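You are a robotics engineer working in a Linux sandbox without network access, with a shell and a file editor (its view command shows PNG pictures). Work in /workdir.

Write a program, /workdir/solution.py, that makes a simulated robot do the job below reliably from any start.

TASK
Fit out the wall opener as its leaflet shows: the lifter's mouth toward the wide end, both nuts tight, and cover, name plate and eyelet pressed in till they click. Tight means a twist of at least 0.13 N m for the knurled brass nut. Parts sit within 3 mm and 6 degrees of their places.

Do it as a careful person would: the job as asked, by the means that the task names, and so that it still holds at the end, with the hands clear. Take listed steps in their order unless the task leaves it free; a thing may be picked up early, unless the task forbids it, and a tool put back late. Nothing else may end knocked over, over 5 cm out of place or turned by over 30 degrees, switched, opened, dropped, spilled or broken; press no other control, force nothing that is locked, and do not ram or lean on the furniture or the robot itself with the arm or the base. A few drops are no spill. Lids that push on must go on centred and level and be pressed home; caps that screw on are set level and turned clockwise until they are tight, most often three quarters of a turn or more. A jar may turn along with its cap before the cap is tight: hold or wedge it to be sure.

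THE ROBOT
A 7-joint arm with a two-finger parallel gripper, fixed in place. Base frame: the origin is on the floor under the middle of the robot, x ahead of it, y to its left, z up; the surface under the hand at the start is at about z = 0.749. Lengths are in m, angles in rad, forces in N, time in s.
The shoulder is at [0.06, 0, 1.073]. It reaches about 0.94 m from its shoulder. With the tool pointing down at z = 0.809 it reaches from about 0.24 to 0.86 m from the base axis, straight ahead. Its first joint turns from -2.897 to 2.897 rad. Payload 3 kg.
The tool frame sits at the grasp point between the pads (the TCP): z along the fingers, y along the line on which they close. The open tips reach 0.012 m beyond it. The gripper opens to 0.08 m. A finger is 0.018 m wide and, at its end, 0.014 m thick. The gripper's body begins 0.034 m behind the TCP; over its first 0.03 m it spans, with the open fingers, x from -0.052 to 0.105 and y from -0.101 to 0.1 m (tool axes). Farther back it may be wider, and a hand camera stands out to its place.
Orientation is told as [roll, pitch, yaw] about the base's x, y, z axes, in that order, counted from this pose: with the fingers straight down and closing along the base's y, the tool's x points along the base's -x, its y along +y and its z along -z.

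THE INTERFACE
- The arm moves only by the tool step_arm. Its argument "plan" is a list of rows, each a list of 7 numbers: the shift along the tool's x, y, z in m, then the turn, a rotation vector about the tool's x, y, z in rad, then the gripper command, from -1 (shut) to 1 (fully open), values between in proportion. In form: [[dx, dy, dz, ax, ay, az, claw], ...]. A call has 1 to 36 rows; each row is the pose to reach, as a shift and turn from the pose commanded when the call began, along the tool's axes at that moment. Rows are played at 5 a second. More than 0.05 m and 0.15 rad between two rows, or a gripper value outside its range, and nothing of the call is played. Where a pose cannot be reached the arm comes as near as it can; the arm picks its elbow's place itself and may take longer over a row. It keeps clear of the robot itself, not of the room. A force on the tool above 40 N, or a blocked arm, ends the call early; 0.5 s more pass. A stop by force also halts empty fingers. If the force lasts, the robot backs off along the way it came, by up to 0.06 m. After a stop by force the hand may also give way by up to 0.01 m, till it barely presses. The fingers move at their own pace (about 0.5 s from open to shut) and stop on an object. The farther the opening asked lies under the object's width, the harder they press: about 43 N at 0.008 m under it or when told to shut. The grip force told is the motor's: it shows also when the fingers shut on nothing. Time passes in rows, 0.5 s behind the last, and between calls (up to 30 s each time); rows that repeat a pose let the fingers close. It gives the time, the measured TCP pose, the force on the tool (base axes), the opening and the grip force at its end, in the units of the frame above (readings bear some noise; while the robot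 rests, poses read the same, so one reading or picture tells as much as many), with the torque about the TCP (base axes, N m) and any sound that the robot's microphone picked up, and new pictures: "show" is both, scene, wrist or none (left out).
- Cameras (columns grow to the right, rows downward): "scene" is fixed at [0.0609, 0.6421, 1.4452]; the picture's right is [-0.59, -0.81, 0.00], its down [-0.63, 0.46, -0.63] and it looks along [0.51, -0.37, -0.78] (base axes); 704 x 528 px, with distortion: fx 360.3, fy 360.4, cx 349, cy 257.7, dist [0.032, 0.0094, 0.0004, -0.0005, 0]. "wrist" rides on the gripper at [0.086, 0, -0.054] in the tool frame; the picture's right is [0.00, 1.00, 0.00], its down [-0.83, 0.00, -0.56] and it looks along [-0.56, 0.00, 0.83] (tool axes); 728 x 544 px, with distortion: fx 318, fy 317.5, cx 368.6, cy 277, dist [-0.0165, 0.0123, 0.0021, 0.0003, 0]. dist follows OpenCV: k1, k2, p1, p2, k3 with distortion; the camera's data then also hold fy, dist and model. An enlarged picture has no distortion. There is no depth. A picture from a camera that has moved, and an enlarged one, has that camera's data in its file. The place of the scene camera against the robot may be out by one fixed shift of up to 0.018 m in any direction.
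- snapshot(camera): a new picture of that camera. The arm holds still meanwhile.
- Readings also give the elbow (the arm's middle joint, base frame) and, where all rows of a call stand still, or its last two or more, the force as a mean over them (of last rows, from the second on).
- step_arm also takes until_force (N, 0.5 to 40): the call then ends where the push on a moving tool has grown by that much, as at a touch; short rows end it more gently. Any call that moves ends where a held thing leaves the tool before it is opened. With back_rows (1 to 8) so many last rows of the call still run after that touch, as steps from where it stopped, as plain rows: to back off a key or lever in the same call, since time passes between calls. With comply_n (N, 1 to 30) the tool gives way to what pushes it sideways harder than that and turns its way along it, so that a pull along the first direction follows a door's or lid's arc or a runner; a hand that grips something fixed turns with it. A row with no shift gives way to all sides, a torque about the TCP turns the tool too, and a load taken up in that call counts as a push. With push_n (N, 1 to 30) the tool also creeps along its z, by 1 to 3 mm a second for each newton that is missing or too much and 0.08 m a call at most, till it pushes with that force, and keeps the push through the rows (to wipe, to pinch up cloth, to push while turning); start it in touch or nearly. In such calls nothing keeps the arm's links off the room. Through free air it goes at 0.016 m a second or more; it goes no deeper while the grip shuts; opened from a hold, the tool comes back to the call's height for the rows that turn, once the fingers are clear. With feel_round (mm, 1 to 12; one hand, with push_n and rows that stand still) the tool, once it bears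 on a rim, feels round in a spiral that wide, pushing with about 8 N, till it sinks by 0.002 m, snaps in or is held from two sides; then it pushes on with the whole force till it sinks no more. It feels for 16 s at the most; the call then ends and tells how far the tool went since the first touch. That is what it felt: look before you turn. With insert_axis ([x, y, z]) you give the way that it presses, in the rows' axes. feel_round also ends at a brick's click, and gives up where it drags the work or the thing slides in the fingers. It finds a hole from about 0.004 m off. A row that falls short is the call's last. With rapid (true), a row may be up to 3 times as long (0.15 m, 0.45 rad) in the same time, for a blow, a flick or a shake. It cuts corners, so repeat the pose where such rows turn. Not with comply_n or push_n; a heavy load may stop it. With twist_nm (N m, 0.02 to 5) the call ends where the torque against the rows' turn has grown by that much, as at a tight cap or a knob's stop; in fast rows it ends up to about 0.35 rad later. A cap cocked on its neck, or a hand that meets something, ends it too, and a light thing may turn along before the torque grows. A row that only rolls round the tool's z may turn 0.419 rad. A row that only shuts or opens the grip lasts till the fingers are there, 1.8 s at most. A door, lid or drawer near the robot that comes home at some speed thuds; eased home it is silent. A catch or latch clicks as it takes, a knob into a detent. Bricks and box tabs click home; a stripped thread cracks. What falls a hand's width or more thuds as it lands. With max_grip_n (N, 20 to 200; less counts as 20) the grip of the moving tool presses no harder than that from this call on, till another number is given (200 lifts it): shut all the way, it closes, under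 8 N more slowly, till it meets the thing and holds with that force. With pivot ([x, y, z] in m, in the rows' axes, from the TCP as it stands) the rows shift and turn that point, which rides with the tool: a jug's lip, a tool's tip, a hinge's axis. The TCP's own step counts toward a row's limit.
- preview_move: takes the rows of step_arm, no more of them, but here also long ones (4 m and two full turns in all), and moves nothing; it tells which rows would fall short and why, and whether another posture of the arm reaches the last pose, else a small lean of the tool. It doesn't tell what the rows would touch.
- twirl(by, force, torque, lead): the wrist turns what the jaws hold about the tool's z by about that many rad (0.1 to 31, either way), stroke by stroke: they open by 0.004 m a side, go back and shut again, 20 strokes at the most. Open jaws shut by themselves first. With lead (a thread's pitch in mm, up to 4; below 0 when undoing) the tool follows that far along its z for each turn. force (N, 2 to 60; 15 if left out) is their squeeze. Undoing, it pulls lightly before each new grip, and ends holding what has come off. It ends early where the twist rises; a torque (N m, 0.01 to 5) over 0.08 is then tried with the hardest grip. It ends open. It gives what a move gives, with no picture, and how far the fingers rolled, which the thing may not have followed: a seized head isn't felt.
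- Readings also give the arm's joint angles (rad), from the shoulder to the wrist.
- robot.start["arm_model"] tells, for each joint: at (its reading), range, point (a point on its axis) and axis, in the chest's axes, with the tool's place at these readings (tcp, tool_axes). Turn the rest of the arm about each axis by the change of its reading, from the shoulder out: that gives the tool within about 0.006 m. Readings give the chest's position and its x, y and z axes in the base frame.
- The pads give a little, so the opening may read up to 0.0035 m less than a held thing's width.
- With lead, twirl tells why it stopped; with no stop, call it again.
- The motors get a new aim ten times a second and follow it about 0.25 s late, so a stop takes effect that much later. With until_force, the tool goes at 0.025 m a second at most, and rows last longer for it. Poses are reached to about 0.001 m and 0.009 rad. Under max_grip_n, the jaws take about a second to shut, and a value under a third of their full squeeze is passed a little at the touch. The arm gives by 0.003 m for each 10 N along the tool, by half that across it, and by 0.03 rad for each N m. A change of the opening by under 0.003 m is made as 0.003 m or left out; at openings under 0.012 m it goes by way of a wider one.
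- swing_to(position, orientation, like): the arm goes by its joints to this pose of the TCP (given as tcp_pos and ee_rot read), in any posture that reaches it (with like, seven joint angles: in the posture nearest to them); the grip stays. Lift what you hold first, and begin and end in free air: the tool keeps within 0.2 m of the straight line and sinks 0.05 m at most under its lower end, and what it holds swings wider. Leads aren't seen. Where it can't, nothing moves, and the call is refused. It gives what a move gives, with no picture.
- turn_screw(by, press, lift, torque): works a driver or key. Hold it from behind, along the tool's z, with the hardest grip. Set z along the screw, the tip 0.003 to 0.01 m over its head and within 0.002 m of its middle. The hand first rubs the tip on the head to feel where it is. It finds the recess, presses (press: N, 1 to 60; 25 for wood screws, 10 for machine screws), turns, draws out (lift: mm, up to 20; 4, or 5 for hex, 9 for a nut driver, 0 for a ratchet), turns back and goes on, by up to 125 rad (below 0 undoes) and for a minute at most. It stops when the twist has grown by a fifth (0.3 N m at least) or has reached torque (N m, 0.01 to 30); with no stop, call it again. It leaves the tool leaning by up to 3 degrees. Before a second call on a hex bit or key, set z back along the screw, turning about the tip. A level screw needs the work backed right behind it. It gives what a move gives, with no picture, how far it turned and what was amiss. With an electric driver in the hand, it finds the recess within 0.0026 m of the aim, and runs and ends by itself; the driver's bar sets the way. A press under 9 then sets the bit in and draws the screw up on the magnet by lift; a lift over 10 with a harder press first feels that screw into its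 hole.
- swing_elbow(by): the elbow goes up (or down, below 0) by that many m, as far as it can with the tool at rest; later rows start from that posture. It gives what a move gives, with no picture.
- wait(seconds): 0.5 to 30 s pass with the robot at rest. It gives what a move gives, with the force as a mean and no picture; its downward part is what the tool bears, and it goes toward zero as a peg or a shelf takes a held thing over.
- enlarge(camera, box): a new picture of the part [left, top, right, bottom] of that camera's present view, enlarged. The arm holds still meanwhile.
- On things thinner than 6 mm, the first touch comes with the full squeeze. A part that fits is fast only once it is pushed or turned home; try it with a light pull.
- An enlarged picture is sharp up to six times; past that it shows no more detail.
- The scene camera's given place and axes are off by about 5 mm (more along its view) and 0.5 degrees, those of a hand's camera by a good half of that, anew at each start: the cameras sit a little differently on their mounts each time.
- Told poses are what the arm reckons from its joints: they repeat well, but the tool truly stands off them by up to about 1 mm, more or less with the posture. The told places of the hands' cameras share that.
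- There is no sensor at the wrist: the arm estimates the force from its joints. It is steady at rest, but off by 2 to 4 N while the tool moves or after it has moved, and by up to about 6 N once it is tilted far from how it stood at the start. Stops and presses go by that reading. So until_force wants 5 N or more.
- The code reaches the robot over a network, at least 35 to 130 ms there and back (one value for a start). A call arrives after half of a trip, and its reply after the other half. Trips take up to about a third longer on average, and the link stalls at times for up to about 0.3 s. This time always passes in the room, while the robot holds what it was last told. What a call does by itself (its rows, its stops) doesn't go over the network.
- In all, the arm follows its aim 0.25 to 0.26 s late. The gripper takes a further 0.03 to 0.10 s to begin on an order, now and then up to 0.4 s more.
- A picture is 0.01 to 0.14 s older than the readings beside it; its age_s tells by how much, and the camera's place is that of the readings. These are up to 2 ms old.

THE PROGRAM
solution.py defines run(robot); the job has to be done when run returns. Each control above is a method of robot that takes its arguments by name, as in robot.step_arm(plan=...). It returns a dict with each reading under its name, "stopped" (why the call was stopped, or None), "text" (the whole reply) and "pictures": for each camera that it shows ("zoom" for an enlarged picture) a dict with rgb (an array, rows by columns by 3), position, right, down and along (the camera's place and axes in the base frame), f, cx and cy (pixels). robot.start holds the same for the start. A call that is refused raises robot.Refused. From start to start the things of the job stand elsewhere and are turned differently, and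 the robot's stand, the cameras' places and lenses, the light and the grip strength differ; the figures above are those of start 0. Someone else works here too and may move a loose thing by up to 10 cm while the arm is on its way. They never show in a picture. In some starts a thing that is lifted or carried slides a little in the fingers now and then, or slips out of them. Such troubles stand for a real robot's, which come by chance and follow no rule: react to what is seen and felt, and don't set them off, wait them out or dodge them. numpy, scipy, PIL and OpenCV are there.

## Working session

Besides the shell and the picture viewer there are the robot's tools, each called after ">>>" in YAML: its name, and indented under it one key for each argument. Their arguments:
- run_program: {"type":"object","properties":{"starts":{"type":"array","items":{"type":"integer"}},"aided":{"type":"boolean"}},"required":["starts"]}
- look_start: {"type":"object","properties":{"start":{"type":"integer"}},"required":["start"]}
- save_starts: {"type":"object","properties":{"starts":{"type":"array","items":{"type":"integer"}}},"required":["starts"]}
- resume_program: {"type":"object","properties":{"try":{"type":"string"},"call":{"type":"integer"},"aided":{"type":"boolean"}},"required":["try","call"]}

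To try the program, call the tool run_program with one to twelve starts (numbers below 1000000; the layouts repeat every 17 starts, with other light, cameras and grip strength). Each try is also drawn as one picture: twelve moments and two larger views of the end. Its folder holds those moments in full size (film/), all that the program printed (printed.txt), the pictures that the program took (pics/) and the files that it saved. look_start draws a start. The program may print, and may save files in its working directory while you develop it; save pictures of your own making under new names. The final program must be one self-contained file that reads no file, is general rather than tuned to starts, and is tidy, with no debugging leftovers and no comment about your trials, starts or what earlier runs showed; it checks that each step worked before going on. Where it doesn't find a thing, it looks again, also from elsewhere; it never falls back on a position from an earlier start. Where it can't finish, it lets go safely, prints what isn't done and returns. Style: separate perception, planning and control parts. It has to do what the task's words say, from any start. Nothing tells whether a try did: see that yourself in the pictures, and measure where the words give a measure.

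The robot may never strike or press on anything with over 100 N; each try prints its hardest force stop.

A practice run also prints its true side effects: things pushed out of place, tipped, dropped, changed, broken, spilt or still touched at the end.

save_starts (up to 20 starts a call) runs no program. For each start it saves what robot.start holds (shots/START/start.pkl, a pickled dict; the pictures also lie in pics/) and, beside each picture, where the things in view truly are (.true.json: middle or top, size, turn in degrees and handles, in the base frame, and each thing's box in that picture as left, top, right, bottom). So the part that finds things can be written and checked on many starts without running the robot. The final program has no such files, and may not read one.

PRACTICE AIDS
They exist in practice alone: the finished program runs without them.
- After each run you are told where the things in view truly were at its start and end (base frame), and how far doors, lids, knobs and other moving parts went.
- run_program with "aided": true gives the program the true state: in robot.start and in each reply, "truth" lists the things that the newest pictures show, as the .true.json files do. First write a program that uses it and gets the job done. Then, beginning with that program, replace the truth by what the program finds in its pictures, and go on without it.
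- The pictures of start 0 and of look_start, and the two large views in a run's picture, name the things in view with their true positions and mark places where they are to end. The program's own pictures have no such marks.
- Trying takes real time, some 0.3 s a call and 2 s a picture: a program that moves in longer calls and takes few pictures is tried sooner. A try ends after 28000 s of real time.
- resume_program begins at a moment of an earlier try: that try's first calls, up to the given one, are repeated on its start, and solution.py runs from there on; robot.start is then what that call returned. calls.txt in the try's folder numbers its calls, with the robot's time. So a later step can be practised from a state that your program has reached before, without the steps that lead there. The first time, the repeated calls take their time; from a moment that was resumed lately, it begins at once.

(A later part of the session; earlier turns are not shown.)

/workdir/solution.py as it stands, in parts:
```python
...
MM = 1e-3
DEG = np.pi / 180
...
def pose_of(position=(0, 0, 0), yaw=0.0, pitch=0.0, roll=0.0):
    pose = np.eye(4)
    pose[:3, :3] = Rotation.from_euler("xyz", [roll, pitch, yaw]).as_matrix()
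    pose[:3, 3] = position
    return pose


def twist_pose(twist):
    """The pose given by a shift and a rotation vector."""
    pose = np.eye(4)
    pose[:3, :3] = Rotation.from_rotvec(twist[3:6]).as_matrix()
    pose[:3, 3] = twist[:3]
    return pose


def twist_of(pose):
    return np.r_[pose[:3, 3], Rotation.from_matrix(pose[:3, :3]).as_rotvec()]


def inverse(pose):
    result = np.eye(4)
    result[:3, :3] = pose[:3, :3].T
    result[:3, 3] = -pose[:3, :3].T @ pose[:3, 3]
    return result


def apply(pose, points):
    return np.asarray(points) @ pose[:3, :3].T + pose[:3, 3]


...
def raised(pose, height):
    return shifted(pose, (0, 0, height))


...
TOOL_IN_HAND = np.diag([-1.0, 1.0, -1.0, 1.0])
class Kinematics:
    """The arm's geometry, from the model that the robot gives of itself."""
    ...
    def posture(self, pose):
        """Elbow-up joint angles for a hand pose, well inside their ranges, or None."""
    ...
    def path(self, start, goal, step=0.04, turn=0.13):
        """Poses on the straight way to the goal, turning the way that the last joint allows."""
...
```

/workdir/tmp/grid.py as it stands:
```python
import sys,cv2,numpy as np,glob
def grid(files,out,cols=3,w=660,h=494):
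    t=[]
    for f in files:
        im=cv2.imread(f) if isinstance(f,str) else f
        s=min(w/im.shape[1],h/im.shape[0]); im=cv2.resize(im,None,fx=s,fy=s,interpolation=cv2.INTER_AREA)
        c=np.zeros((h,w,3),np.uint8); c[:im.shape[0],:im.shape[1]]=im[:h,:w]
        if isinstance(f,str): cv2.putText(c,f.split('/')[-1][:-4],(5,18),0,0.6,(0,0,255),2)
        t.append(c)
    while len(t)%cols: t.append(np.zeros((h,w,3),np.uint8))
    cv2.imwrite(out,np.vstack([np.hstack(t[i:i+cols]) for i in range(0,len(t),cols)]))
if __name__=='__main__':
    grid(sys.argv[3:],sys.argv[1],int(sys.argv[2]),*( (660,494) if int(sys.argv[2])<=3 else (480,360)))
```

View /workdir/start0/pics/000_scene.png

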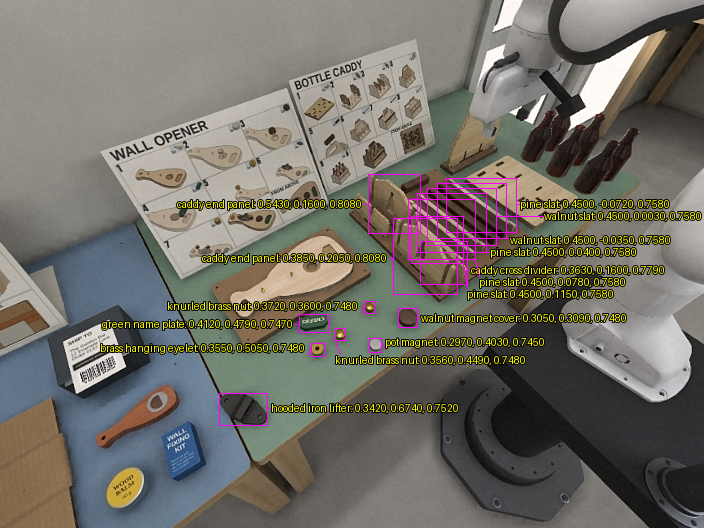

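```bash
cd /workdir; ls runs/007_start0 runs/007_start0/pics | head -60; python3 - <<'E'
import json,glob
for k in range(17):
    f=sorted(glob.glob(f'shots/{k}/pics/*scene*.true.json'))[0]
    d=json.load(open(f))
    if k==0: print(json.dumps(d)[:2500])
E
```

```text
runs/007_start0:
calls.txt
data.pkl
film
film.png
pics
printed.txt
solution.py

runs/007_start0/pics:
000_scene.json
000_scene.png
000_wrist.json
000_wrist.png
005_wrist.json
005_wrist.png
008_wrist.json
008_wrist.png
012_wrist.json
012_wrist.png
014_wrist.json
014_wrist.png
018_wrist.json
018_wrist.png
022_wrist.json
022_wrist.png
025_wrist.json
025_wrist.png
029_wrist.json
029_wrist.png
033_wrist.json
033_wrist.png
037_wrist.json
037_wrist.png
038_zoom.json
038_zoom.png
040_zoom.json
040_zoom.png
{"time_s": 0.0, "things": [{"name": "pot magnet", "centre": [0.297, 0.403, 0.745], "size": [0.025, 0.025, 0.01], "yaw": 110.0, "tilt": 0, "foot_top_z": [0.74, 0.75], "box": [369, 338, 381, 352]}, {"name": "hooded iron lifter", "centre": [0.342, 0.674, 0.752], "size": [0.096, 0.042, 0.024], "yaw": -149.0, "tilt": 0, "foot_top_z": [0.74, 0.764], "box": [219, 393, 267, 425]}, {"name": "walnut magnet cover", "centre": [0.305, 0.309, 0.748], "size": [0.04, 0.04, 0.016], "yaw": -168.0, "tilt": 0, "foot_top_z": [0.74, 0.756], "box": [398, 308, 417, 327]}, {"name": "green name plate", "centre": [0.412, 0.479, 0.747], "size": [0.026, 0.06, 0.014], "yaw": -25.0, "tilt": 0, "foot_top_z": [0.74, 0.754], "box": [299, 314, 328, 332]}, {"name": "brass hanging eyelet", "centre": [0.355, 0.505, 0.748], "size": [0.024, 0.024, 0.016], "yaw": 86.0, "tilt": 0, "foot_top_z": [0.74, 0.756], "box": [311, 343, 324, 356]}, {"name": "knurled brass nut", "centre": [0.372, 0.36, 0.748], "size": [0.021, 0.02, 0.017], "yaw": -114.0, "tilt":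 0, "foot_top_z": [0.74, 0.757], "box": [364, 301, 375, 313]}, {"name": "knurled brass nut", "centre": [0.356, 0.449, 0.748], "size": [0.021, 0.02, 0.017], "yaw": 123.0, "tilt": 0, "foot_top_z": [0.74, 0.757], "box": [335, 328, 345, 340]}, {"name": "caddy end panel", "centre": [0.385, 0.205, 0.808], "size": [0.176, 0.009, 0.127], "yaw": 0.0, "tilt": 0, "foot_top_z": [0.745, 0.872], "box": [393, 218, 457, 294]}, {"name": "caddy cross divider", "centre": [0.363, 0.16, 0.779], "size": [0.131, 0.006, 0.069], "yaw": 0.0, "tilt": 0, "foot_top_z": [0.745, 0.814], "box": [420, 241, 467, 284]}, {"name": "pine slat", "centre": [0.45, 0.04, 0.758], "size": [0.012, 0.228, 0.026], "yaw": -90.0, "tilt": 0, "foot_top_z": [0.745, 0.771], "box": [417, 193, 486, 252]}, {"name": "pine slat", "centre": [0.45, 0.078, 0.758], "size": [0.012, 0.228, 0.026], "yaw": -90.0, "tilt": 0, "foot_top_z": [0.745, 0.771], "box": [408, 199, 475, 259]}, {"name": "walnut slat", "centre": [0.45, 0.003, 0.758], "size": [0.012, 0.228, 0.026], "yaw": -90.0, "tilt": 0, "foot_top_z": [0.745, 0.771], "box": [427, 188, 496, 245]}, {"name": "caddy end panel", "centre": [0.543, 0.16, 0.808], "size": [0.176, 0.009, 0.127], "yaw": 0.0, "tilt": 0, "foot_top_z": [0.745, 0.872], "box": [368, 174, 420, 233]}, {"name": "pine slat", "centre": [0.45, 0.115, 0.758], "size": [0.012, 0.228, 0.026], "yaw": -90.0, "tilt": 0, "foot_top_z": [0.745, 0.771], "box": [411, 216, 463, 263]}, {"name": "walnut slat", "ce
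```

```bash
cd /workdir; cat > tmp/dev.py <<'E'
import pickle
CAMERA=np.eye(4); CAMERA[:3,:3]=np.array([[0,1,0],[-0.8285,0,-0.56],[-0.56,0,0.8285]]).T; CAMERA[:3,3]=(0.086,0,-0.054); CAMERA=TOOL_IN_HAND@CAMERA
KNOWN={'stopped','text','clock','tcp_pos','ee_rot','contact_force','mean force','ft_torque','finger_gap','grip_force','joint angles','elbow','chest position','chest axes','pictures','truth',"joints allow a turn about the tool's z of"}
LOG=open('log.txt','w')
def log(*a): print(*a,file=LOG,flush=True)
class Arm:
    def __init__(s,robot):
        s.robot=robot; s.kin=Kinematics(robot.start); s.take(robot.start); s.aim=s.pose.copy(); s.claw=s.o['finger_gap']/0.04-1; s.data=[]; s.n=0
        if s.o['grip_force']>3: s.claw=-1
    def take(s,o):
        s.o=o; r,p,y=o['ee_rot']; s.pose=pose_of(o['tcp_pos'],y,p,r)
    def show(s,tag=''):
        o=s.o; e=twist_of(inverse(s.aim)@s.pose)*1e3; s.n+=1
        log(s.n,tag,o['clock'],o['tcp_pos'],'err',e.round(1),'F',o.get('mean force',o['contact_force']),o['ft_torque'],o['finger_gap'],o['grip_force'],np.round(o['joint angles'],1) if tag=='mv' else '',o['stopped'] or '',{k:v for k,v in o.items() if k not in KNOWN} or '')
    def play(s,poses,tag='',**k):
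        o=s.robot.step_arm(plan=[[*twist_of(TOOL_IN_HAND@inverse(s.aim)@p@TOOL_IN_HAND),s.claw] for p in poses],**k)
        s.take(o); s.aim=poses[-1]; s.show(tag)
        if o['stopped'] or any('out of reach' in k for k in o): s.aim=s.pose.copy()
        return o
    def move(s,goal,step=0.04,rest=2,tag='mv',**k):
        P=s.kin.path(s.aim,goal,step)
        while len(P)>32: s.play(P[:30]); P=P[30:]
        return s.play(P+P[-1:]*rest,tag,**k)
    def settle(s,goal,n=3):
        for i in range(n):
            e=twist_of(inverse(s.pose)@goal)
            if np.abs(e[:3]).max()<0.2*MM and np.abs(e[3:]).max()<0.004: break
            s.play([s.aim@twist_pose(e)]*2,'settle')
        log('   left',(twist_of(inverse(s.pose)@goal)*1e3).round(1))
    def swing(s,goal):
        q=s.kin.posture(goal); r,p,y=Rotation.from_matrix(goal[:3,:3]).as_euler('xyz')
        s.take(s.robot.swing_to(position=list(goal[:3,3]),orientation=[r,p,y],like=list(q))); s.aim=goal.copy(); s.show('mv'); log('  like',q.round(2))
    def grip(s,gap,**k):
        s.claw=gap/0.04-1; s.play([s.aim]*3,'grip',**k)
    def keep(s,tag,pic): s.n+=1; s.data.append(dict(tag=tag,pic=pic,o={k:v for k,v in s.o.items() if k!='pictures'})); return pic
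    def snap(s,tag):
        o=s.robot.snapshot(camera='wrist'); s.truth=o.get('truth'); return s.keep(tag,o['pictures']['wrist'])
    def zoom(s,tag,P,half):
        q=apply(inverse(s.pose@CAMERA),P); u=368.6+318*q[0]/q[2]; v=277+318*q[1]/q[2]; h=318*half/q[2]
        o=s.robot.enlarge(camera='wrist',box=[int(max(0,u-h*1.338)),int(max(0,v-h)),int(min(728,u+h*1.338)),int(min(544,v+h))]); s.truth=o.get('truth')
        return s.keep(tag,o['pictures']['zoom'])
    def save(s): pickle.dump(s.data,open('data.pkl','wb'))
def looking(P,dist,yaw,pitch):
    H=pose_of((0,0,0),yaw,pitch); H[:3,3]=P-apply(H@CAMERA,(0,0,dist)); return H
E
cat > tmp/run1.py <<'E'
def run(robot):
    a=Arm(robot); K=a.kin
    P=pose_of((0.53,0.46,0.768),-np.pi/2)
    T=robot.start['truth']; T=T['things'] if isinstance(T,dict) else T
    def pick(name,yaw,tip,gap,top):
        t=[t for t in T if t['name']==name][0]; c=t['centre']
        G=pose_of((c[0],c[1],0.74+tip*MM+0.012),yaw)
        log('PICK',name); a.claw=gap/0.04-1
        a.move(raised(G,0.07)); a.move(raised(G,0.02)); a.settle(raised(G,0.02)); a.zoom(name+' pre',[c[0],c[1],0.745],0.03)
        a.move(raised(a.aim,-0.02),0.005,until_force=10); a.grip(0,max_grip_n=30)
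        a.move(raised(a.aim,0.07)); a.zoom(name+' held',apply(a.pose,(0,0,-0.012)),0.035)
        return tip*MM+0.012
    def place(name,x,yaw,h,bottom,deep):
        G=pose_of(apply(P,(x*MM,0,bottom*MM+h)),yaw)
        a.move(raised(G,0.05)); a.move(G); a.settle(G); a.zoom(name+' over',apply(a.pose,(0,0,-0.012)),0.04)
        a.move(raised(a.aim,-deep*MM),0.001,tag='insert',until_force=8)
    try:
        a.swing(pose_of((0.35,0.35,0.9),0.5))
        h=pick('pot magnet',0.3,6,0.045,10); place('magnet',52,0.3,h,3,10)
        a.grip(0.04); a.move(raised(a.aim,0.06)); a.zoom('magnet in',apply(P,(0.052,0,0)),0.04); log(a.truth)
        h=pick('walnut magnet cover',0.3,7,0.06,16); place('cover',52,0.3,h,3,10)
        for i in range(8): a.move(raised(a.aim,-0.001),tag='press')
        a.grip(0.055); a.move(raised(a.aim,0.06)); a.zoom('cover in',apply(P,(0.052,0,0)),0.04); log(a.truth)
    finally: a.save()
E
cat src/[a-m]_*.py tmp/dev.py tmp/run1.py > solution.py
```

```text
(no output)
```

>>> run_program:
  starts: [0]
  aided: true

```text
start 0: the program ran to its end; ended at 56 s after 44 calls; force stops 0; side effects: none; picture: runs/008_start0/film.png
truly, at the start (base frame, m): pot magnet middle [0.297, 0.403, 0.745], turned 110.0 degrees; hooded iron lifter middle [0.342, 0.674, 0.752], turned -149.0 degrees; walnut magnet cover middle [0.305, 0.309, 0.748], turned -168.0 degrees; green name plate middle [0.412, 0.479, 0.747], turned -25.0 degrees; brass hanging eyelet middle [0.355, 0.505, 0.748], turned 86.0 degrees; knurled brass nut middle [0.372, 0.36, 0.748], turned -114.0 degrees; knurled brass nut middle [0.356, 0.449, 0.748], turned 123.0 degrees; caddy end panel middle [0.385, 0.205, 0.808], turned 0.0 degrees; caddy cross divider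 middle [0.363, 0.16, 0.779], turned 0.0 degrees; pine slat middle [0.45, 0.04, 0.758], turned -90.0 degrees; pine slat middle [0.45, 0.078, 0.758], turned -90.0 degrees; walnut slat middle [0.45, 0.003, 0.758], turned -90.0 degrees; caddy end panel middle [0.543, 0.16, 0.808], turned 0.0 degrees; pine slat middle [0.45, 0.115, 0.758], turned -90.0 degrees; walnut slat middle [0.45, -0.035, 0.758], turned -90.0 degrees; pine slat middle [0.45, -0.072, 0.758], turned -90.0 degrees
truly, at the end (base frame, m): hooded iron lifter middle [0.342, 0.674, 0.752], turned -149.0 degrees; walnut magnet cover middle [0.529, 0.408, 0.772], turned -168.0 degrees; green name plate middle [0.412, 0.479, 0.747], turned -25.0 degrees; brass hanging eyelet middle [0.355, 0.505, 0.748], turned 86.0 degrees; knurled brass nut middle [0.372, 0.36, 0.748], turned -114.0 degrees; knurled brass nut middle [0.356, 0.449, 0.748], turned 123.0 degrees; opener plaque middle [0.53, 0.46, 0.766], turned -90.0 degrees; caddy cross divider middle [0.565, 0.205, 0.779], turned 0.0 degrees; caddy end panel middle [0.543, 0.16, 0.808], turned 0.0 degrees; leaflet middle [0.792, 0.459, 0.873], turned -88.0 degrees; caddy end panel middle [0.385, 0.193, 0.808], turned 0.0 degrees; caddy cross divider middle [0.363, 0.16, 0.779], turned 0.0 degrees; pine slat middle [0.45, 0.115, 0.758], turned -90.0 degrees; pine slat middle [0.45, 0.078, 0.758], turned -90.0 degrees; pine slat middle [0.45, 0.04, 0.758], turned -90.0 degrees; walnut grip middle [0.607, 0.015, 0.765], turned -2.0 degrees
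```

```bash
cd /workdir; cut -c1-330 runs/008_start0/log.txt; cat runs/008_start0/printed.txt | head; python3 tmp/grid.py tmp/a.png 3 runs/008_start0/pics/*zoom.png
```

```text
1 mv 1.9 [0.3496, 0.3503, 0.8996] err [-0.2  0.5 -0.4 -2.   5.  -2. ] F [0.2, 0.6, 0.1] [0.03, -0.15, -0.05] 0.08 0.1 [ 0.8  0.   0.1  2.5 -0.   0.6  0.4]  
  like [ 0.88  0.03  0.    2.55 -0.    0.57  0.38]
PICK pot magnet
2 mv 3.5 [0.2963, 0.4024, 0.8279] err [-0.8 -0.4 -0.1 -2.   2.   0. ] F [0.24, 1.23, -0.71] [-0.16, -0.11, -0.05] 0.0449 0.1 [ 1.   0.2  0.1  2.5 -0.   0.4  0.8]  
3 mv 4.8 [0.2966, 0.4029, 0.7783] err [-0.4  0.   0.3 -2.   2.   0. ] F [0.71, 1.42, -0.29] [-0.14, -0.01, 0.08] 0.0449 0.1 [ 1.   0.4  0.1  2.5 -0.1  0.3  0.8]  
4 settle 5.8 [0.2972, 0.4033, 0.7772] err [-0.1  0.2 -0.5  0.  -3.   0. ] F [0.1, 1.4, 0.3] [-0.21, -0.06, 0.01] 0.0449 0.1   
5 settle 6.8 [0.2967, 0.4028, 0.7784] err [-0.5  0.1 -0.1 -2.  -1.   0. ] F [-0.1, 0.7, -0.7] [-0.07, -0.04, 0.01] 0.0449 0.1   
6 settle 7.7 [0.2967, 0.4028, 0.7783] err [-0.8  0.   0.2 -4.   1.   0. ] F [0.0, 0.7, -0.7] [-0.06, -0.04, 0.02] 0.0449 0.1   
   left [ 0.3  0.1 -0.3  2.  -2.  -0. ]
8 mv 9.8 [0.2976, 0.4033, 0.7578] err [ 0.2  0.3 -0.3 -4.   1.   0. ] F [1.17, 0.86, 0.74] [-0.07, 0.18, 0.16] 0.0449 0.0 [ 1.   0.5  0.   2.5 -0.1  0.2  0.8]  
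9 grip 11.8 [0.2977, 0.4033, 0.7578] err [ 0.3  0.2 -0.3 -4.   1.   0. ] F [1.18, 0.78, 0.69] [-0.06, 0.19, 0.16] 0.0223 25.7   
10 mv 13.1 [0.2973, 0.4027, 0.8279] err [-0.3 -0.2 -0.2 -4.   1.   0. ] F [0.24, 0.5, -0.88] [-0.14, -0.01, 0.04] 0.0223 25.5 [ 1.   0.2  0.1  2.5 -0.1  0.4  0.8]  
12 mv 15.4 [0.5297, 0.4078, 0.8388] err [-0.3 -0.1 -0.2 -2.   2.   0. ] F [0.26, 0.19, -0.95] [0.15, -0.03, -0.08] 0.0223 25.8 [ 0.7  0.5  0.   1.9 -0.   0.7  0.4]  
13 mv 16.7 [0.5297, 0.408, 0.7888] err [-0.3  0.1 -0.2 -2.   2.   0. ] F [-0.19, 1.18, -0.2] [-0.07, 0.01, 0.02] 0.0223 25.2 [ 0.7  0.7  0.   1.9 -0.   0.6  0.4]  
14 settle 17.7 [0.5298, 0.408, 0.789] err [-0.5  0.1 -0.2 -4.   4.   0. ] F [-0.3, 1.6, 0.3] [-0.07, 0.01, 0.03] 0.0223 25.2   
   left [ 0.2 -0.1  0.   2.  -2.  -0. ]
16 insert 21.0 [0.5298, 0.4081, 0.7812] err [-0.4  0.2  2.  -2.   2.   0. ] F [-2.4, -0.6, 4.02] [0.02, -0.01, 0.1] 0.0223 24.9   
17 grip 23.2 [0.5297, 0.4081, 0.7813] err [-0.5  0.3  2.1 -4.   4.   0. ] F [-0.96, 0.74, 0.23] [-0.02, 0.0, 0.06] 0.0403 0.0   
18 mv 24.5 [0.5301, 0.4084, 0.8392] err [-0.1  0.4 -0.   1.  -1.   0. ] F [-0.54, 1.18, 0.76] [-0.14, -0.05, -0.23] 0.0403 0.1 [ 0.7  0.5  0.   1.9 -0.   0.6  0.4]  
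[{'name': 'pot magnet', 'centre': [0.53, 0.408, 0.759], 'size': [0.025, 0.025, 0.01], 'yaw': 104.0, 'tilt': 0, 'foot_top_z': [0.754, 0.764]}, {'name': 'hooded iron lifter', 'centre': [0.342, 0.674, 0.752], 'size': [0.096, 0.042, 0.024], 'yaw': -149.0, 'tilt': 0, 'foot_top_z': [0.74, 0.764]}, {'name': 'walnut magnet cover', 'cent
PICK walnut magnet cover
20 mv 27.0 [0.3048, 0.3092, 0.8288] err [-0.1  0.3 -0.2 -0.  -1.   0. ] F [0.36, 0.07, -0.22] [0.14, 0.02, -0.08] 0.0603 0.0 [ 0.8  0.1  0.1  2.7 -0.   0.3  0.6]  
21 mv 28.3 [0.3052, 0.3086, 0.7794] err [ 0.1 -0.4  0.4  0.  -1.  -0. ] F [0.19, 1.58, 0.27] [-0.07, -0.01, -0.1] 0.0603 0.1 [ 0.8  0.3  0.1  2.7 -0.1  0.2  0.7]  
22 settle 29.3 [0.3044, 0.3096, 0.7785] err [-0.3  0.3 -0.1  0.  -2.  -0. ] F [1.2, 0.7, 0.3] [0.02, 0.1, -0.04] 0.0603 0.1   
23 settle 30.3 [0.3052, 0.3086, 0.7792] err [-0.3 -0.1  0.1  0.  -3.  -0. ] F [0.4, 1.1, 0.4] [-0.04, 0.06, -0.09] 0.0603 0.1   
24 settle 31.2 [0.3052, 0.3086, 0.7792] err [-0.2 -0.6  0.3  0.  -4.  -0. ] F [0.4, 1.2, 0.4] [-0.04, 0.04, -0.11] 0.0603 0.1   
   left [-0.1  0.4 -0.2  0.   1.   0. ]
26 mv 33.3 [0.305, 0.3093, 0.7586] err [-0.2  0.2 -0.3 -0.  -4.  -0. ] F [-0.84, 0.34, 0.56] [0.08, -0.18, 0.01] 0.0603 0.0 [ 0.8  0.4  0.   2.7 -0.1  0.1  0.7]  
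27 grip 35.6 [0.305, 0.3092, 0.7586] err [-0.2  0.1 -0.3 -0.  -4.  -0. ] F [-1.14, 0.24, 0.21] [0.08, -0.2, -0.02] 0.0377 25.5   
28 mv 36.9 [0.305, 0.3089, 0.8286] err [-0.3 -0.2 -0.3  0.  -4.  -0. ] F [-0.02, 1.23, 0.47] [-0.1, -0.01, 0.12] 0.0377 25.7 [ 0.8  0.1  0.1  2.7 -0.   0.3  0.6]  
30 mv 39.4 [0.5303, 0.4082, 0.84] err [ 0.3  0.1 -0.   0.  -1.  -0. ] F [0.71, 0.75, -0.13] [-0.05, -0.1, 0.01] 0.0377 26.0 [ 0.7  0.5  0.1  1.9 -0.   0.7  0.4]  
31 mv 40.8 [0.5301, 0.408, 0.7899] err [ 0.1 -0.  -0.1 -0.  -1.  -0. ] F [0.83, 0.78, -0.18] [0.17, 0.12, -0.13] 0.0377 25.7 [ 0.7  0.6  0.   1.9 -0.   0.6  0.4]  
   left [-0.1  0.   0.1  0.   1.   0. ]
33 insert 44.0 [0.5298, 0.4083, 0.7828] err [-0.1  0.3  2.8 -0.  -1.   0. ] F [-1.36, -0.95, 7.71] [-0.07, 0.11, 0.0] 0.0377 25.6  stopped in row 13: the force on the tool changed by as much as was asked; the commanded pose now lies on the row's line, as far along as the tool got {'heard': 'snap', 'stopped in row 13': "the force
34 press 45.1 [0.5298, 0.4083, 0.7828] err [ 0.  0.  1. -0.  0. -0.] F [-0.13, -0.21, 3.59] [-0.08, 0.14, -0.01] 0.0377 25.3   
35 press 46.3 [0.5298, 0.4083, 0.7828] err [ 0.  0.  2. -0.  0. -0.] F [-0.8, -0.79, 5.8] [-0.07, 0.15, -0.01] 0.0377 25.7   
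36 press 47.5 [0.5298, 0.4083, 0.7828] err [0. 0. 3. 0. 0. 0.] F [-1.53, -1.45, 7.91] [-0.08, 0.13, -0.01] 0.0377 25.6   
37 press 48.6 [0.5298, 0.4083, 0.7828] err [ 0.  0.  4. -0.  0. -0.] F [-2.2, -2.11, 9.93] [-0.1, 0.14, -0.02] 0.0377 26.1   
38 press 49.8 [0.5298, 0.4083, 0.7828] err [ 0.  0.  5. -0.  0.  0.] F [-2.95, -2.7, 12.03] [-0.12, 0.17, -0.02] 0.0377 25.5   
39 press 51.0 [0.5299, 0.4084, 0.7828] err [ 0.1  0.1  6.  -0.   0.   0. ] F [-3.67, -3.36, 14.13] [-0.12, 0.18, -0.02] 0.0377 25.9   
40 press 52.1 [0.5299, 0.4084, 0.7828] err [ 0.1  0.1  7.  -0.  -2.   0. ] F [-4.36, -3.97, 16.13] [-0.14, 0.19, 0.0] 0.0377 26.5   
41 press 53.3 [0.5299, 0.4084, 0.7828] err [ 0.1  0.1  8.  -0.  -2.   0. ] F [-5.09, -4.63, 18.24] [-0.14, 0.2, -0.02] 0.0377 25.5   
42 grip 54.9 [0.5302, 0.4088, 0.7824] err [0.5 0.4 7.6 0.  0.  0. ] F [0.3, 1.09, -0.66] [-0.14, 0.07, -0.09] 0.0548 0.0   
43 mv 56.3 [0.5299, 0.4079, 0.8349] err [-0.  -0.4  0.1  0.   0.   0. ] F [-0.1, 0.22, -0.6] [0.02, 0.06, -0.13] 0.0548 0.0 [ 0.7  0.6  0.   1.9 -0.   0.6  0.4]  
[{'name': 'pot magnet', 'centre': [0.529, 0.408, 0.759], 'size': [0.025, 0.025, 0.01], 'yaw': 104.0, 'tilt': 0, 'foot_top_z': [0.754, 0.764]}, {'name': 'hooded iron lifter', 'centre': [0.342, 0.674, 0.752], 'size': [0.096, 0.042, 0.024], 'yaw': -149.0, 'tilt': 0, 'foot_top_z': [0.74, 0.764]}, {'name': 'walnut magnet cover', 'cen
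```

View /workdir/tmp/a.png

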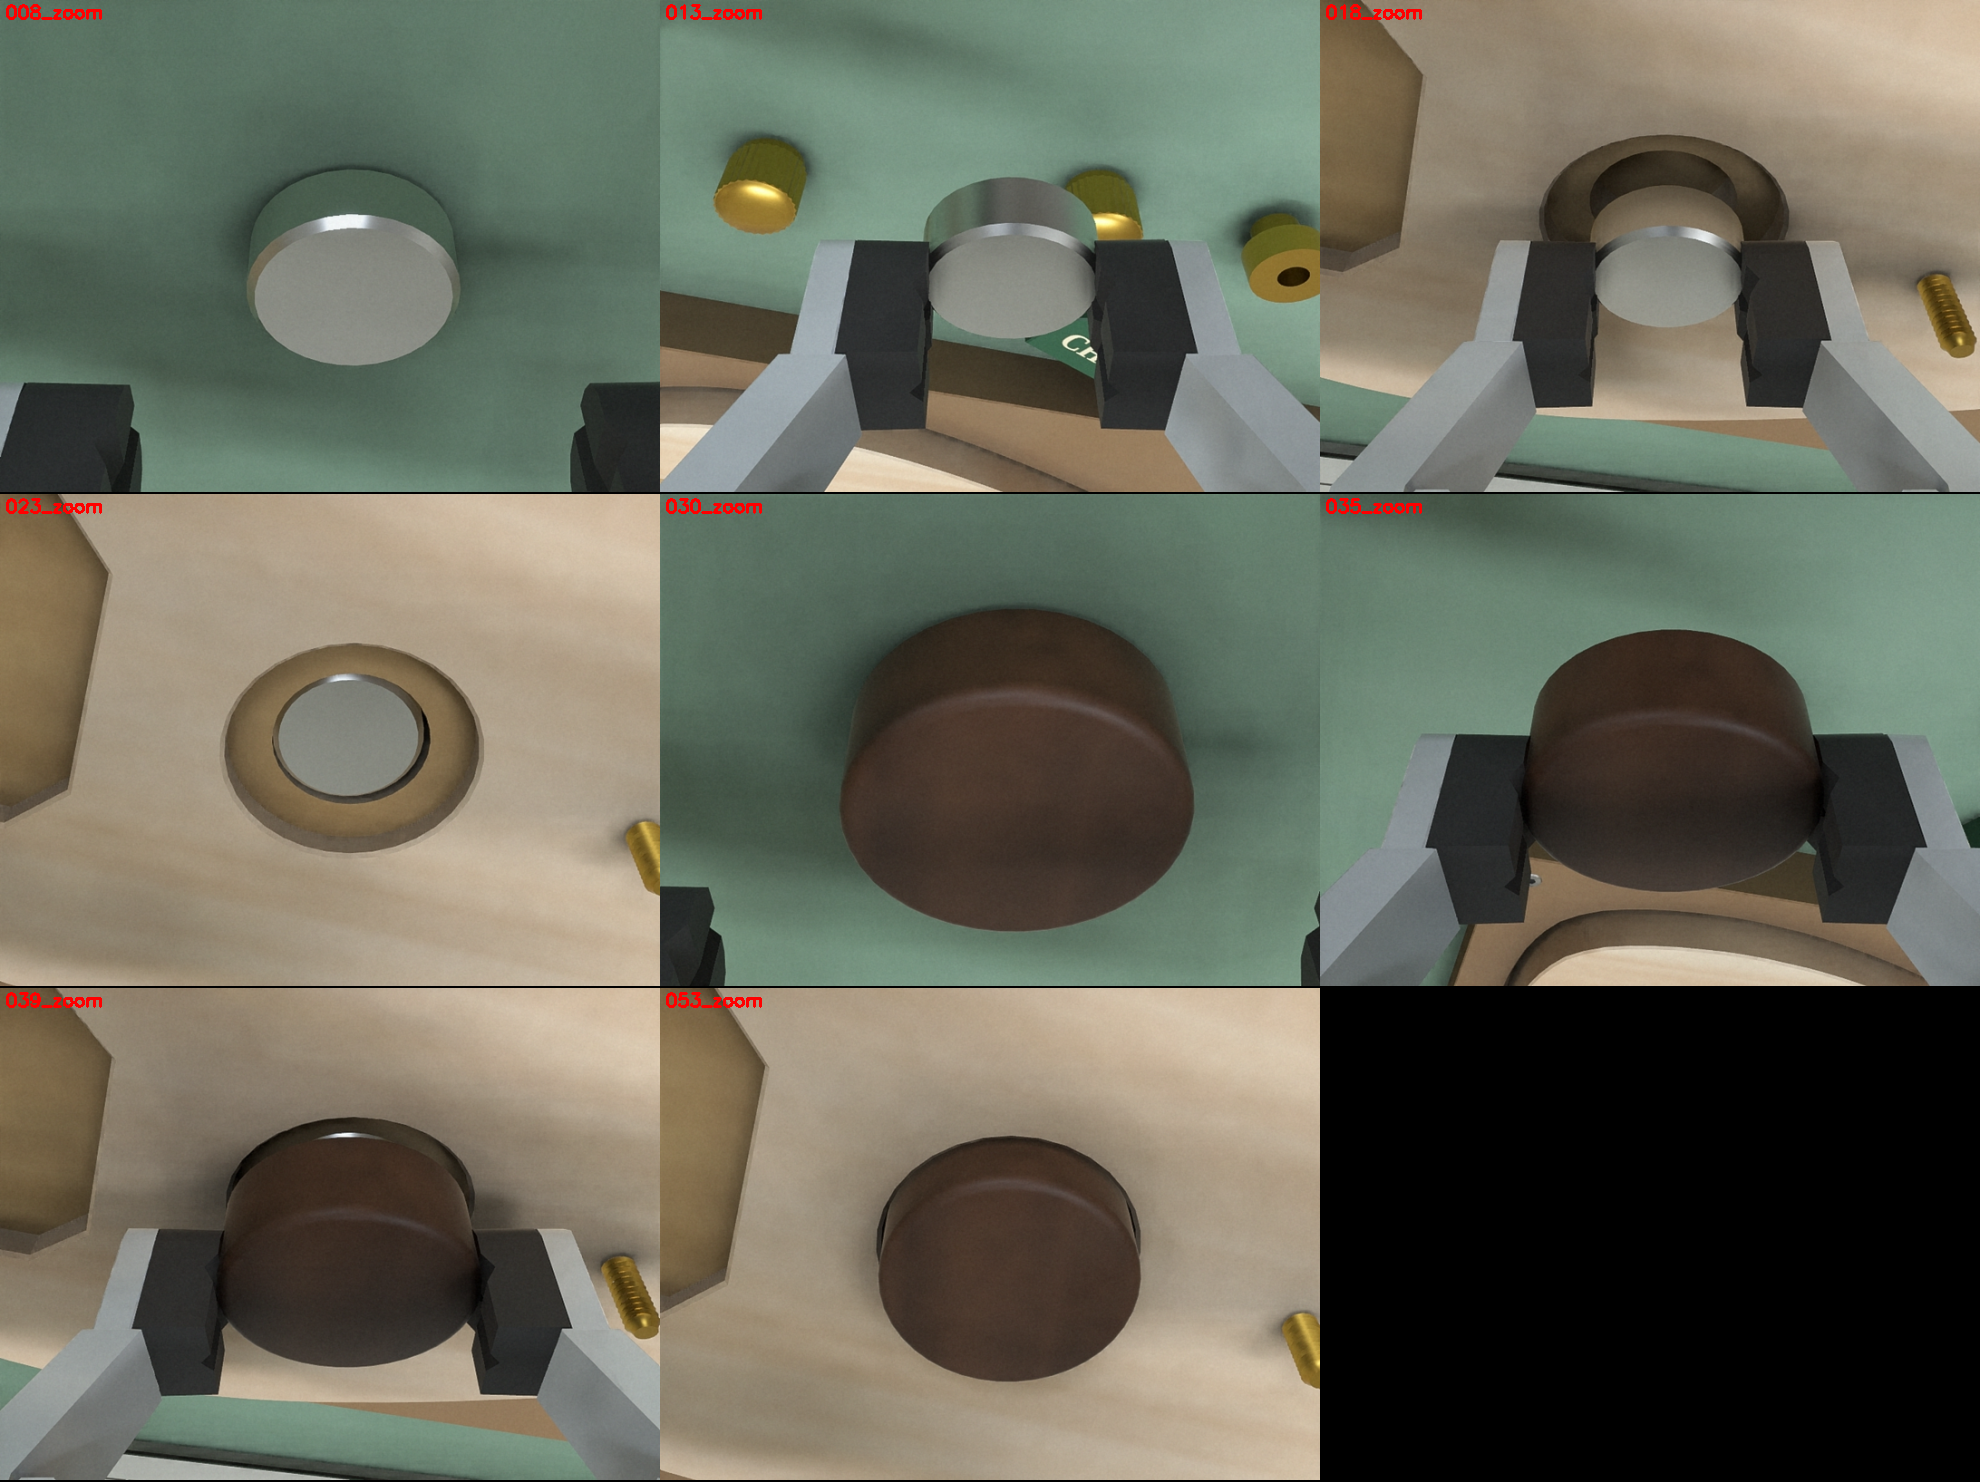

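```bash
cd /workdir; cat > tmp/run1.py <<'E'
def run(robot):
    a=Arm(robot); K=a.kin
    P=pose_of((0.53,0.46,0.768),-np.pi/2)
    T=robot.start['truth']; T=T['things'] if isinstance(T,dict) else T
    def tr(name): log([t for t in a.truth if name in t['name']])
    def pick(name,yaw,tip,gap,off=(0,0),k=0):
        t=[t for t in T if t['name']==name][k]; c=t['centre']
        O=pose_of((c[0],c[1],0.74),t['yaw']*DEG)
        G=pose_of(apply(O,(*off,tip*MM+0.012)),yaw)
        log('PICK',name); a.claw=gap/0.04-1
        a.move(raised(G,0.07)); a.move(raised(G,0.02)); a.settle(raised(G,0.02),1); a.zoom(name+' pre',[c[0],c[1],0.745],0.04)
        a.move(raised(a.aim,-0.02),0.005,until_force=10); a.grip(0,max_grip_n=30)
        held=inverse(G)@O
        a.move(raised(a.aim,0.07)); a.zoom(name+' held',apply(a.pose,(0,0,-0.012)),0.04)
        return held
    def place(name,x,held,bottom,deep,yaw=None,half=0.04):
        G=P@pose_of((x*MM,0,bottom*MM))@inverse(held)
        if yaw is not None: G=pose_of(G[:3,3],yaw)
        a.move(raised(G,0.05)); a.move(G); a.settle(G,2); a.zoom(name+' over',apply(a.pose,(0,0,-0.012)),half)
        a.move(raised(a.aim,-deep*MM),0.001,tag='insert',until_force=7)
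    try:
        a.swing(pose_of((0.35,0.35,0.9),0.5))
        h=pick('green name plate',65*DEG,7,0.034,(0,-0.01)); place('plate',108,h,3,12)
        for i in range(4): a.move(raised(a.aim,-0.002),tag='press')
        a.grip(0.04); a.move(raised(a.aim,0.06)); a.zoom('plate in',apply(P,(0.108,0,0)),0.04); tr('plate')
        h=pick('brass hanging eyelet',0.3,9,0.036); place('eyelet',-117.1,h,3,15,0.3)
        for i in range(4): a.move(raised(a.aim,-0.002),tag='press')
        a.grip(0.04); a.move(raised(a.aim,0.06)); a.zoom('eyelet in',apply(P,(-0.117,0,0)),0.04); tr('eyelet')
        h=pick('hooded iron lifter',31*DEG,7,0.06); place('lifter',-36,h,17,20,half=0.05)
        a.grip(0.055); a.move(raised(a.aim,0.06)); a.zoom('lifter in',apply(P,(-0.036,0,0)),0.05); tr('lifter')
        h=pick('knurled brass nut',1.5,7,0.034,k=1); place('nut',0,h,17,10,yaw=120*DEG)
        a.zoom('nut on',apply(a.pose,(0,0,-0.012)),0.03); tr('nut')
    finally: a.save()
E
cat src/[a-m]_*.py tmp/dev.py tmp/run1.py > solution.py
```

```text
(no output)
```

>>> run_program:
  starts: [0]
  aided: true

```text
start 0: the program ran to its end; ended at 91 s after 73 calls; force stops 0; side effects: wo nut1 is still touched; picture: runs/009_start0/film.png
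truly, at the start (base frame, m): pot magnet middle [0.297, 0.403, 0.745], turned 110.0 degrees; hooded iron lifter middle [0.342, 0.674, 0.752], turned -149.0 degrees; walnut magnet cover middle [0.305, 0.309, 0.748], turned -168.0 degrees; green name plate middle [0.412, 0.479, 0.747], turned -25.0 degrees; brass hanging eyelet middle [0.355, 0.505, 0.748], turned 86.0 degrees; knurled brass nut middle [0.372, 0.36, 0.748], turned -114.0 degrees; knurled brass nut middle [0.356, 0.449, 0.748], turned 123.0 degrees; caddy end panel middle [0.385, 0.205, 0.808], turned 0.0 degrees; caddy cross divider middle [0.363, 0.16, 0.779], turned 0.0 degrees; pine slat middle [0.45, 0.04, 0.758], turned -90.0 degrees; pine slat middle [0.45, 0.078, 0.758], turned -90.0 degrees; walnut slat middle [0.45, 0.003, 0.758], turned -90.0 degrees; caddy end panel middle [0.543, 0.16, 0.808], turned 0.0 degrees; pine slat middle [0.45, 0.115, 0.758], turned -90.0 degrees; walnut slat middle [0.45, -0.035, 0.758], turned -90.0 degrees; pine slat middle [0.45, -0.072, 0.758], turned -90.0 degrees
truly, at the end (base frame, m): pot magnet middle [0.297, 0.403, 0.745], turned 110.0 degrees; hooded iron lifter middle [0.53, 0.497, 0.781], turned -90.0 degrees; walnut magnet cover middle [0.305, 0.309, 0.748], turned -168.0 degrees; green name plate middle [0.53, 0.352, 0.771], turned -90.0 degrees; brass hanging eyelet middle [0.531, 0.577, 0.769], turned 86.0 degrees; knurled brass nut middle [0.372, 0.36, 0.748], turned -114.0 degrees; knurled brass nut middle [0.53, 0.46, 0.789], turned 157.0 degrees; opener plaque middle [0.53, 0.46, 0.766], turned -90.0 degrees; leaflet middle [0.792, 0.459, 0.873], turned -88.0 degrees; caddy cross divider middle [0.565, 0.205, 0.779], turned 0.0 degrees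; caddy end panel middle [0.385, 0.205, 0.808], turned 0.0 degrees; caddy end panel middle [0.543, 0.16, 0.808], turned 0.0 degrees; caddy cross divider middle [0.363, 0.16, 0.779], turned 0.0 degrees; pine slat middle [0.45, 0.115, 0.758], turned -90.0 degrees; cherry pocket opener middle [0.435, 0.825, 0.749], turned -87.0 degrees; blue fixings pack middle [0.335, 0.78, 0.755], turned -95.0 degrees
truly, parts that move: brown carton right bottom flap turns from 90 (shut) to 0 (open) degrees: -0 at the start, -0 to -0 on the way, -0 at the end; brown carton right wall turns from 90 (shut) to 0 (open) degrees: 2 at the start, 2 to 2 on the way, 2 at the end; brown carton back bottom flap turns from 90 (shut) to 0 (open) degrees: 0 at the start, 0 to 0 on the way, 0 at the end
```

```bash
cd /workdir; grep -v -e ' mv ' -e settle runs/009_start0/log.txt | cut -c1-150,230-420 | sed 's/the force on the tool changed by as much as was asked.*got//'; tail -3 runs/009_start0/calls.txt | cut -c1-200; python3 tmp/grid.py tmp/a.png 4 runs/009_start0/pics/*zoom.png
```

```text
  like [ 0.88  0.03  0.    2.55 -0.    0.57  0.38]
PICK green name plate
   left [ 0.  -0.2 -0.3  0.   0.  -1.5]
7 grip 9.9 [0.408, 0.4702, 0.7592] err [ 0.2  0.1  0.2 -0.   2.   3.1] F [-0.53, 0.81, 0.05] [0.14, 0.12, 0.07] 0.0252 25.5   
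   left [-0.3  0.9 -0.  -2.   0.   2. ]
15 insert 20.0 [0.5212, 0.3518, 0.7855] err [ 0.8  0.1  7.3  0.  -2.   1. ] F [-0.4, 0.4, 1.0] [0.1, 0.16, 0.04] 0.0252 25.6  stopped in row 10: the fn the row's line, as far along as the tool got {'stopped in row 10': "the force on the tool changed by as much as was asked; the commanded pose now lies on the row's line, as far along as the
16 press 21.1 [0.521, 0.3514, 0.7853] err [-0.2 -0.4  1.8  2.  -1.  -0. ] F [0.28, 0.77, 3.69] [0.12, 0.15, 0.02] 0.0252 25.2   
17 press 22.3 [0.5211, 0.3518, 0.785] err [-0.1 -0.   3.5  3.  -5.  -0. ] F [-1.39, -0.84, 7.72] [0.17, 0.02, 0.04] 0.0252 25.4   
18 press 23.5 [0.521, 0.3521, 0.7847] err [-0.2  0.3  5.2  4.  -5.  -1. ] F [-3.12, -1.33, 11.76] [0.14, 0.03, -0.01] 0.0252 25.6   
19 press 24.7 [0.5206, 0.3518, 0.7833] err [-0.6 -0.   5.8  3.  -5.  -1. ] F [-5.26, -2.28, 13.06] [0.07, 0.03, 0.03] 0.0252 25.4   {'heard': 'snap'}
20 grip 26.5 [0.5208, 0.3524, 0.7835] err [-0.4  0.6  6.   3.  -5.  -1. ] F [0.07, -0.27, -0.69] [0.22, 0.13, 0.07] 0.0403 0.0   
[{'name': 'green name plate', 'centre': [0.53, 0.352, 0.771], 'size': [0.026, 0.06, 0.014], 'yaw': -90.0, 'tilt': 0, 'foot_top_z': [0.764, 0.778]}]
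PICK brass hanging eyelet
   left [0.4 0.1 0.7 2.  5.  2. ]
28 grip 36.1 [0.3545, 0.5051, 0.7609] err [-1.2  0.7  0.1  2.   2.  -0. ] F [-0.97, 0.09, 0.07] [0.01, -0.16, -0.03] 0.022 25.7   
   left [-0.1  0.  -0.2 -4.  -4.  -2. ]
36 insert 44.9 [0.5301, 0.5773, 0.7893] err [-0.4  0.3 12.   0.   6.  -3. ] F [-0.6, -0.7, -0.4] [0.0, -0.12, -0.1] 0.0217 24.5  stopped in row 7: the on the row's line, as far along as the tool got {'stopped in row 7': "the force on the tool changed by as much as was asked; the commanded pose now lies on the row's line, as far along as th
37 press 46.1 [0.5301, 0.5773, 0.7893] err [-0.  0.  2.  2.  0.  0.] F [-1.77, -2.04, 3.25] [-0.01, -0.11, -0.1] 0.0217 24.3   
38 press 47.2 [0.5303, 0.5774, 0.7893] err [ 0.2  0.   4.   2.  -2.   0. ] F [-2.46, -3.33, 6.95] [0.0, -0.09, -0.11] 0.0217 24.2   
39 press 48.5 [0.5306, 0.5778, 0.789] err [ 0.6  0.3  5.7  3.  -4.   0. ] F [-2.98, -4.48, 10.56] [0.06, -0.08, -0.09] 0.0217 24.1   
40 press 49.6 [0.5297, 0.5766, 0.7817] err [-0.6 -0.5  0.4 -2.  -1.   2. ] F [-0.31, 0.5, 2.28] [-0.07, -0.14, 0.01] 0.0217 24.4   {'heard': 'snap'}
41 grip 51.0 [0.5302, 0.577, 0.7814] err [ 0.  -0.3  0.1 -0.  -4.   1. ] F [-0.41, 1.21, 1.57] [-0.05, -0.16, -0.06] 0.0397 0.1   
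[{'name': 'brass hanging eyelet', 'centre': [0.531, 0.576, 0.769], 'size': [0.024, 0.024, 0.016], 'yaw': 86.0, 'tilt': 0, 'foot_top_z': [0.761, 0.777]
PICK hooded iron lifter
   left [-0.3  0.1 -0.5 -5.   2.  -4. ]
49 grip 60.7 [0.3426, 0.6742, 0.7594] err [ 0.1 -0.4 -0.3 -1.  -7.   6.9] F [-0.67, -0.1, -0.35] [-0.07, 0.03, -0.14] 0.0397 25.5   
   left [ 0.   0.   0.5 -5.   2.  -0.2]
57 insert 73.0 [0.5304, 0.4964, 0.7886] err [-0.1 -0.6  4.4 -5.  -3.   1.6] F [1.0, 0.3, 0.8] [0.06, -0.06, 0.13] 0.0397 25.7  stopped in row 22: the on the row's line, as far along as the tool got {'stopped in row 22': "the force on the tool changed by as much as was asked; the commanded pose now lies on the row's line, as far along as th
58 grip 74.4 [0.5304, 0.4964, 0.7886] err [ 0.  0.  0. -0.  1. -0.] F [1.16, 0.52, 0.42] [0.07, -0.04, 0.13] 0.0548 0.1   
[{'name': 'hooded iron lifter', 'centre': [0.53, 0.496, 0.781], 'size': [0.096, 0.042, 0.024], 'yaw': -90.0, 'tilt': 0, 'foot_top_z': [0.769, 0.793]}]
PICK knurled brass nut
   left [-0.2  0.1 -0.4  0.  -2.  -0. ]
66 grip 83.9 [0.3559, 0.4491, 0.7596] err [ 0.6  0.1 -0.1 -0.   4.   0. ] F [1.51, 0.22, 0.98] [0.04, 0.16, 0.04] 0.0194 28.4   
   left [ 0.1  0.2  0.2 -0.   2.  -1.6]
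72 insert 90.6 [0.5306, 0.4599, 0.8004] err [-0.4 -0.5  6.4 -0.  -0.   1.6] F [-0.5, -0.9, 0.6] [0.14, -0.14, 0.02] 0.0194 24.7  stopped in row 6: the on the row's line, as far along as the tool got {'stopped in row 6': "the force on the tool changed by as much as was asked; the commanded pose now lies on the row's line, as far along as th
[{'name': 'walnut magnet cover', 'centre': [0.305, 0.309, 0.748], 'size': [0.04, 0.04, 0.016], 'yaw': -168.0, 'tilt': 0, 'foot_top_z': [0.74, 0.756]},0.02, 0.017], 'yaw': -114.0, 'tilt': 0, 'foot_top_z': [0.74, 0.757]}, {'name': 'knurled brass nut', 'centre': [0.53, 0.46, 0.789], 'size': [0.021, 0.02, 0.017], 'yaw': 157.0, 'tilt': 0, 'foot
71 88.8 s enlarge
72 90.6 s step_arm
73 90.7 s enlarge
```

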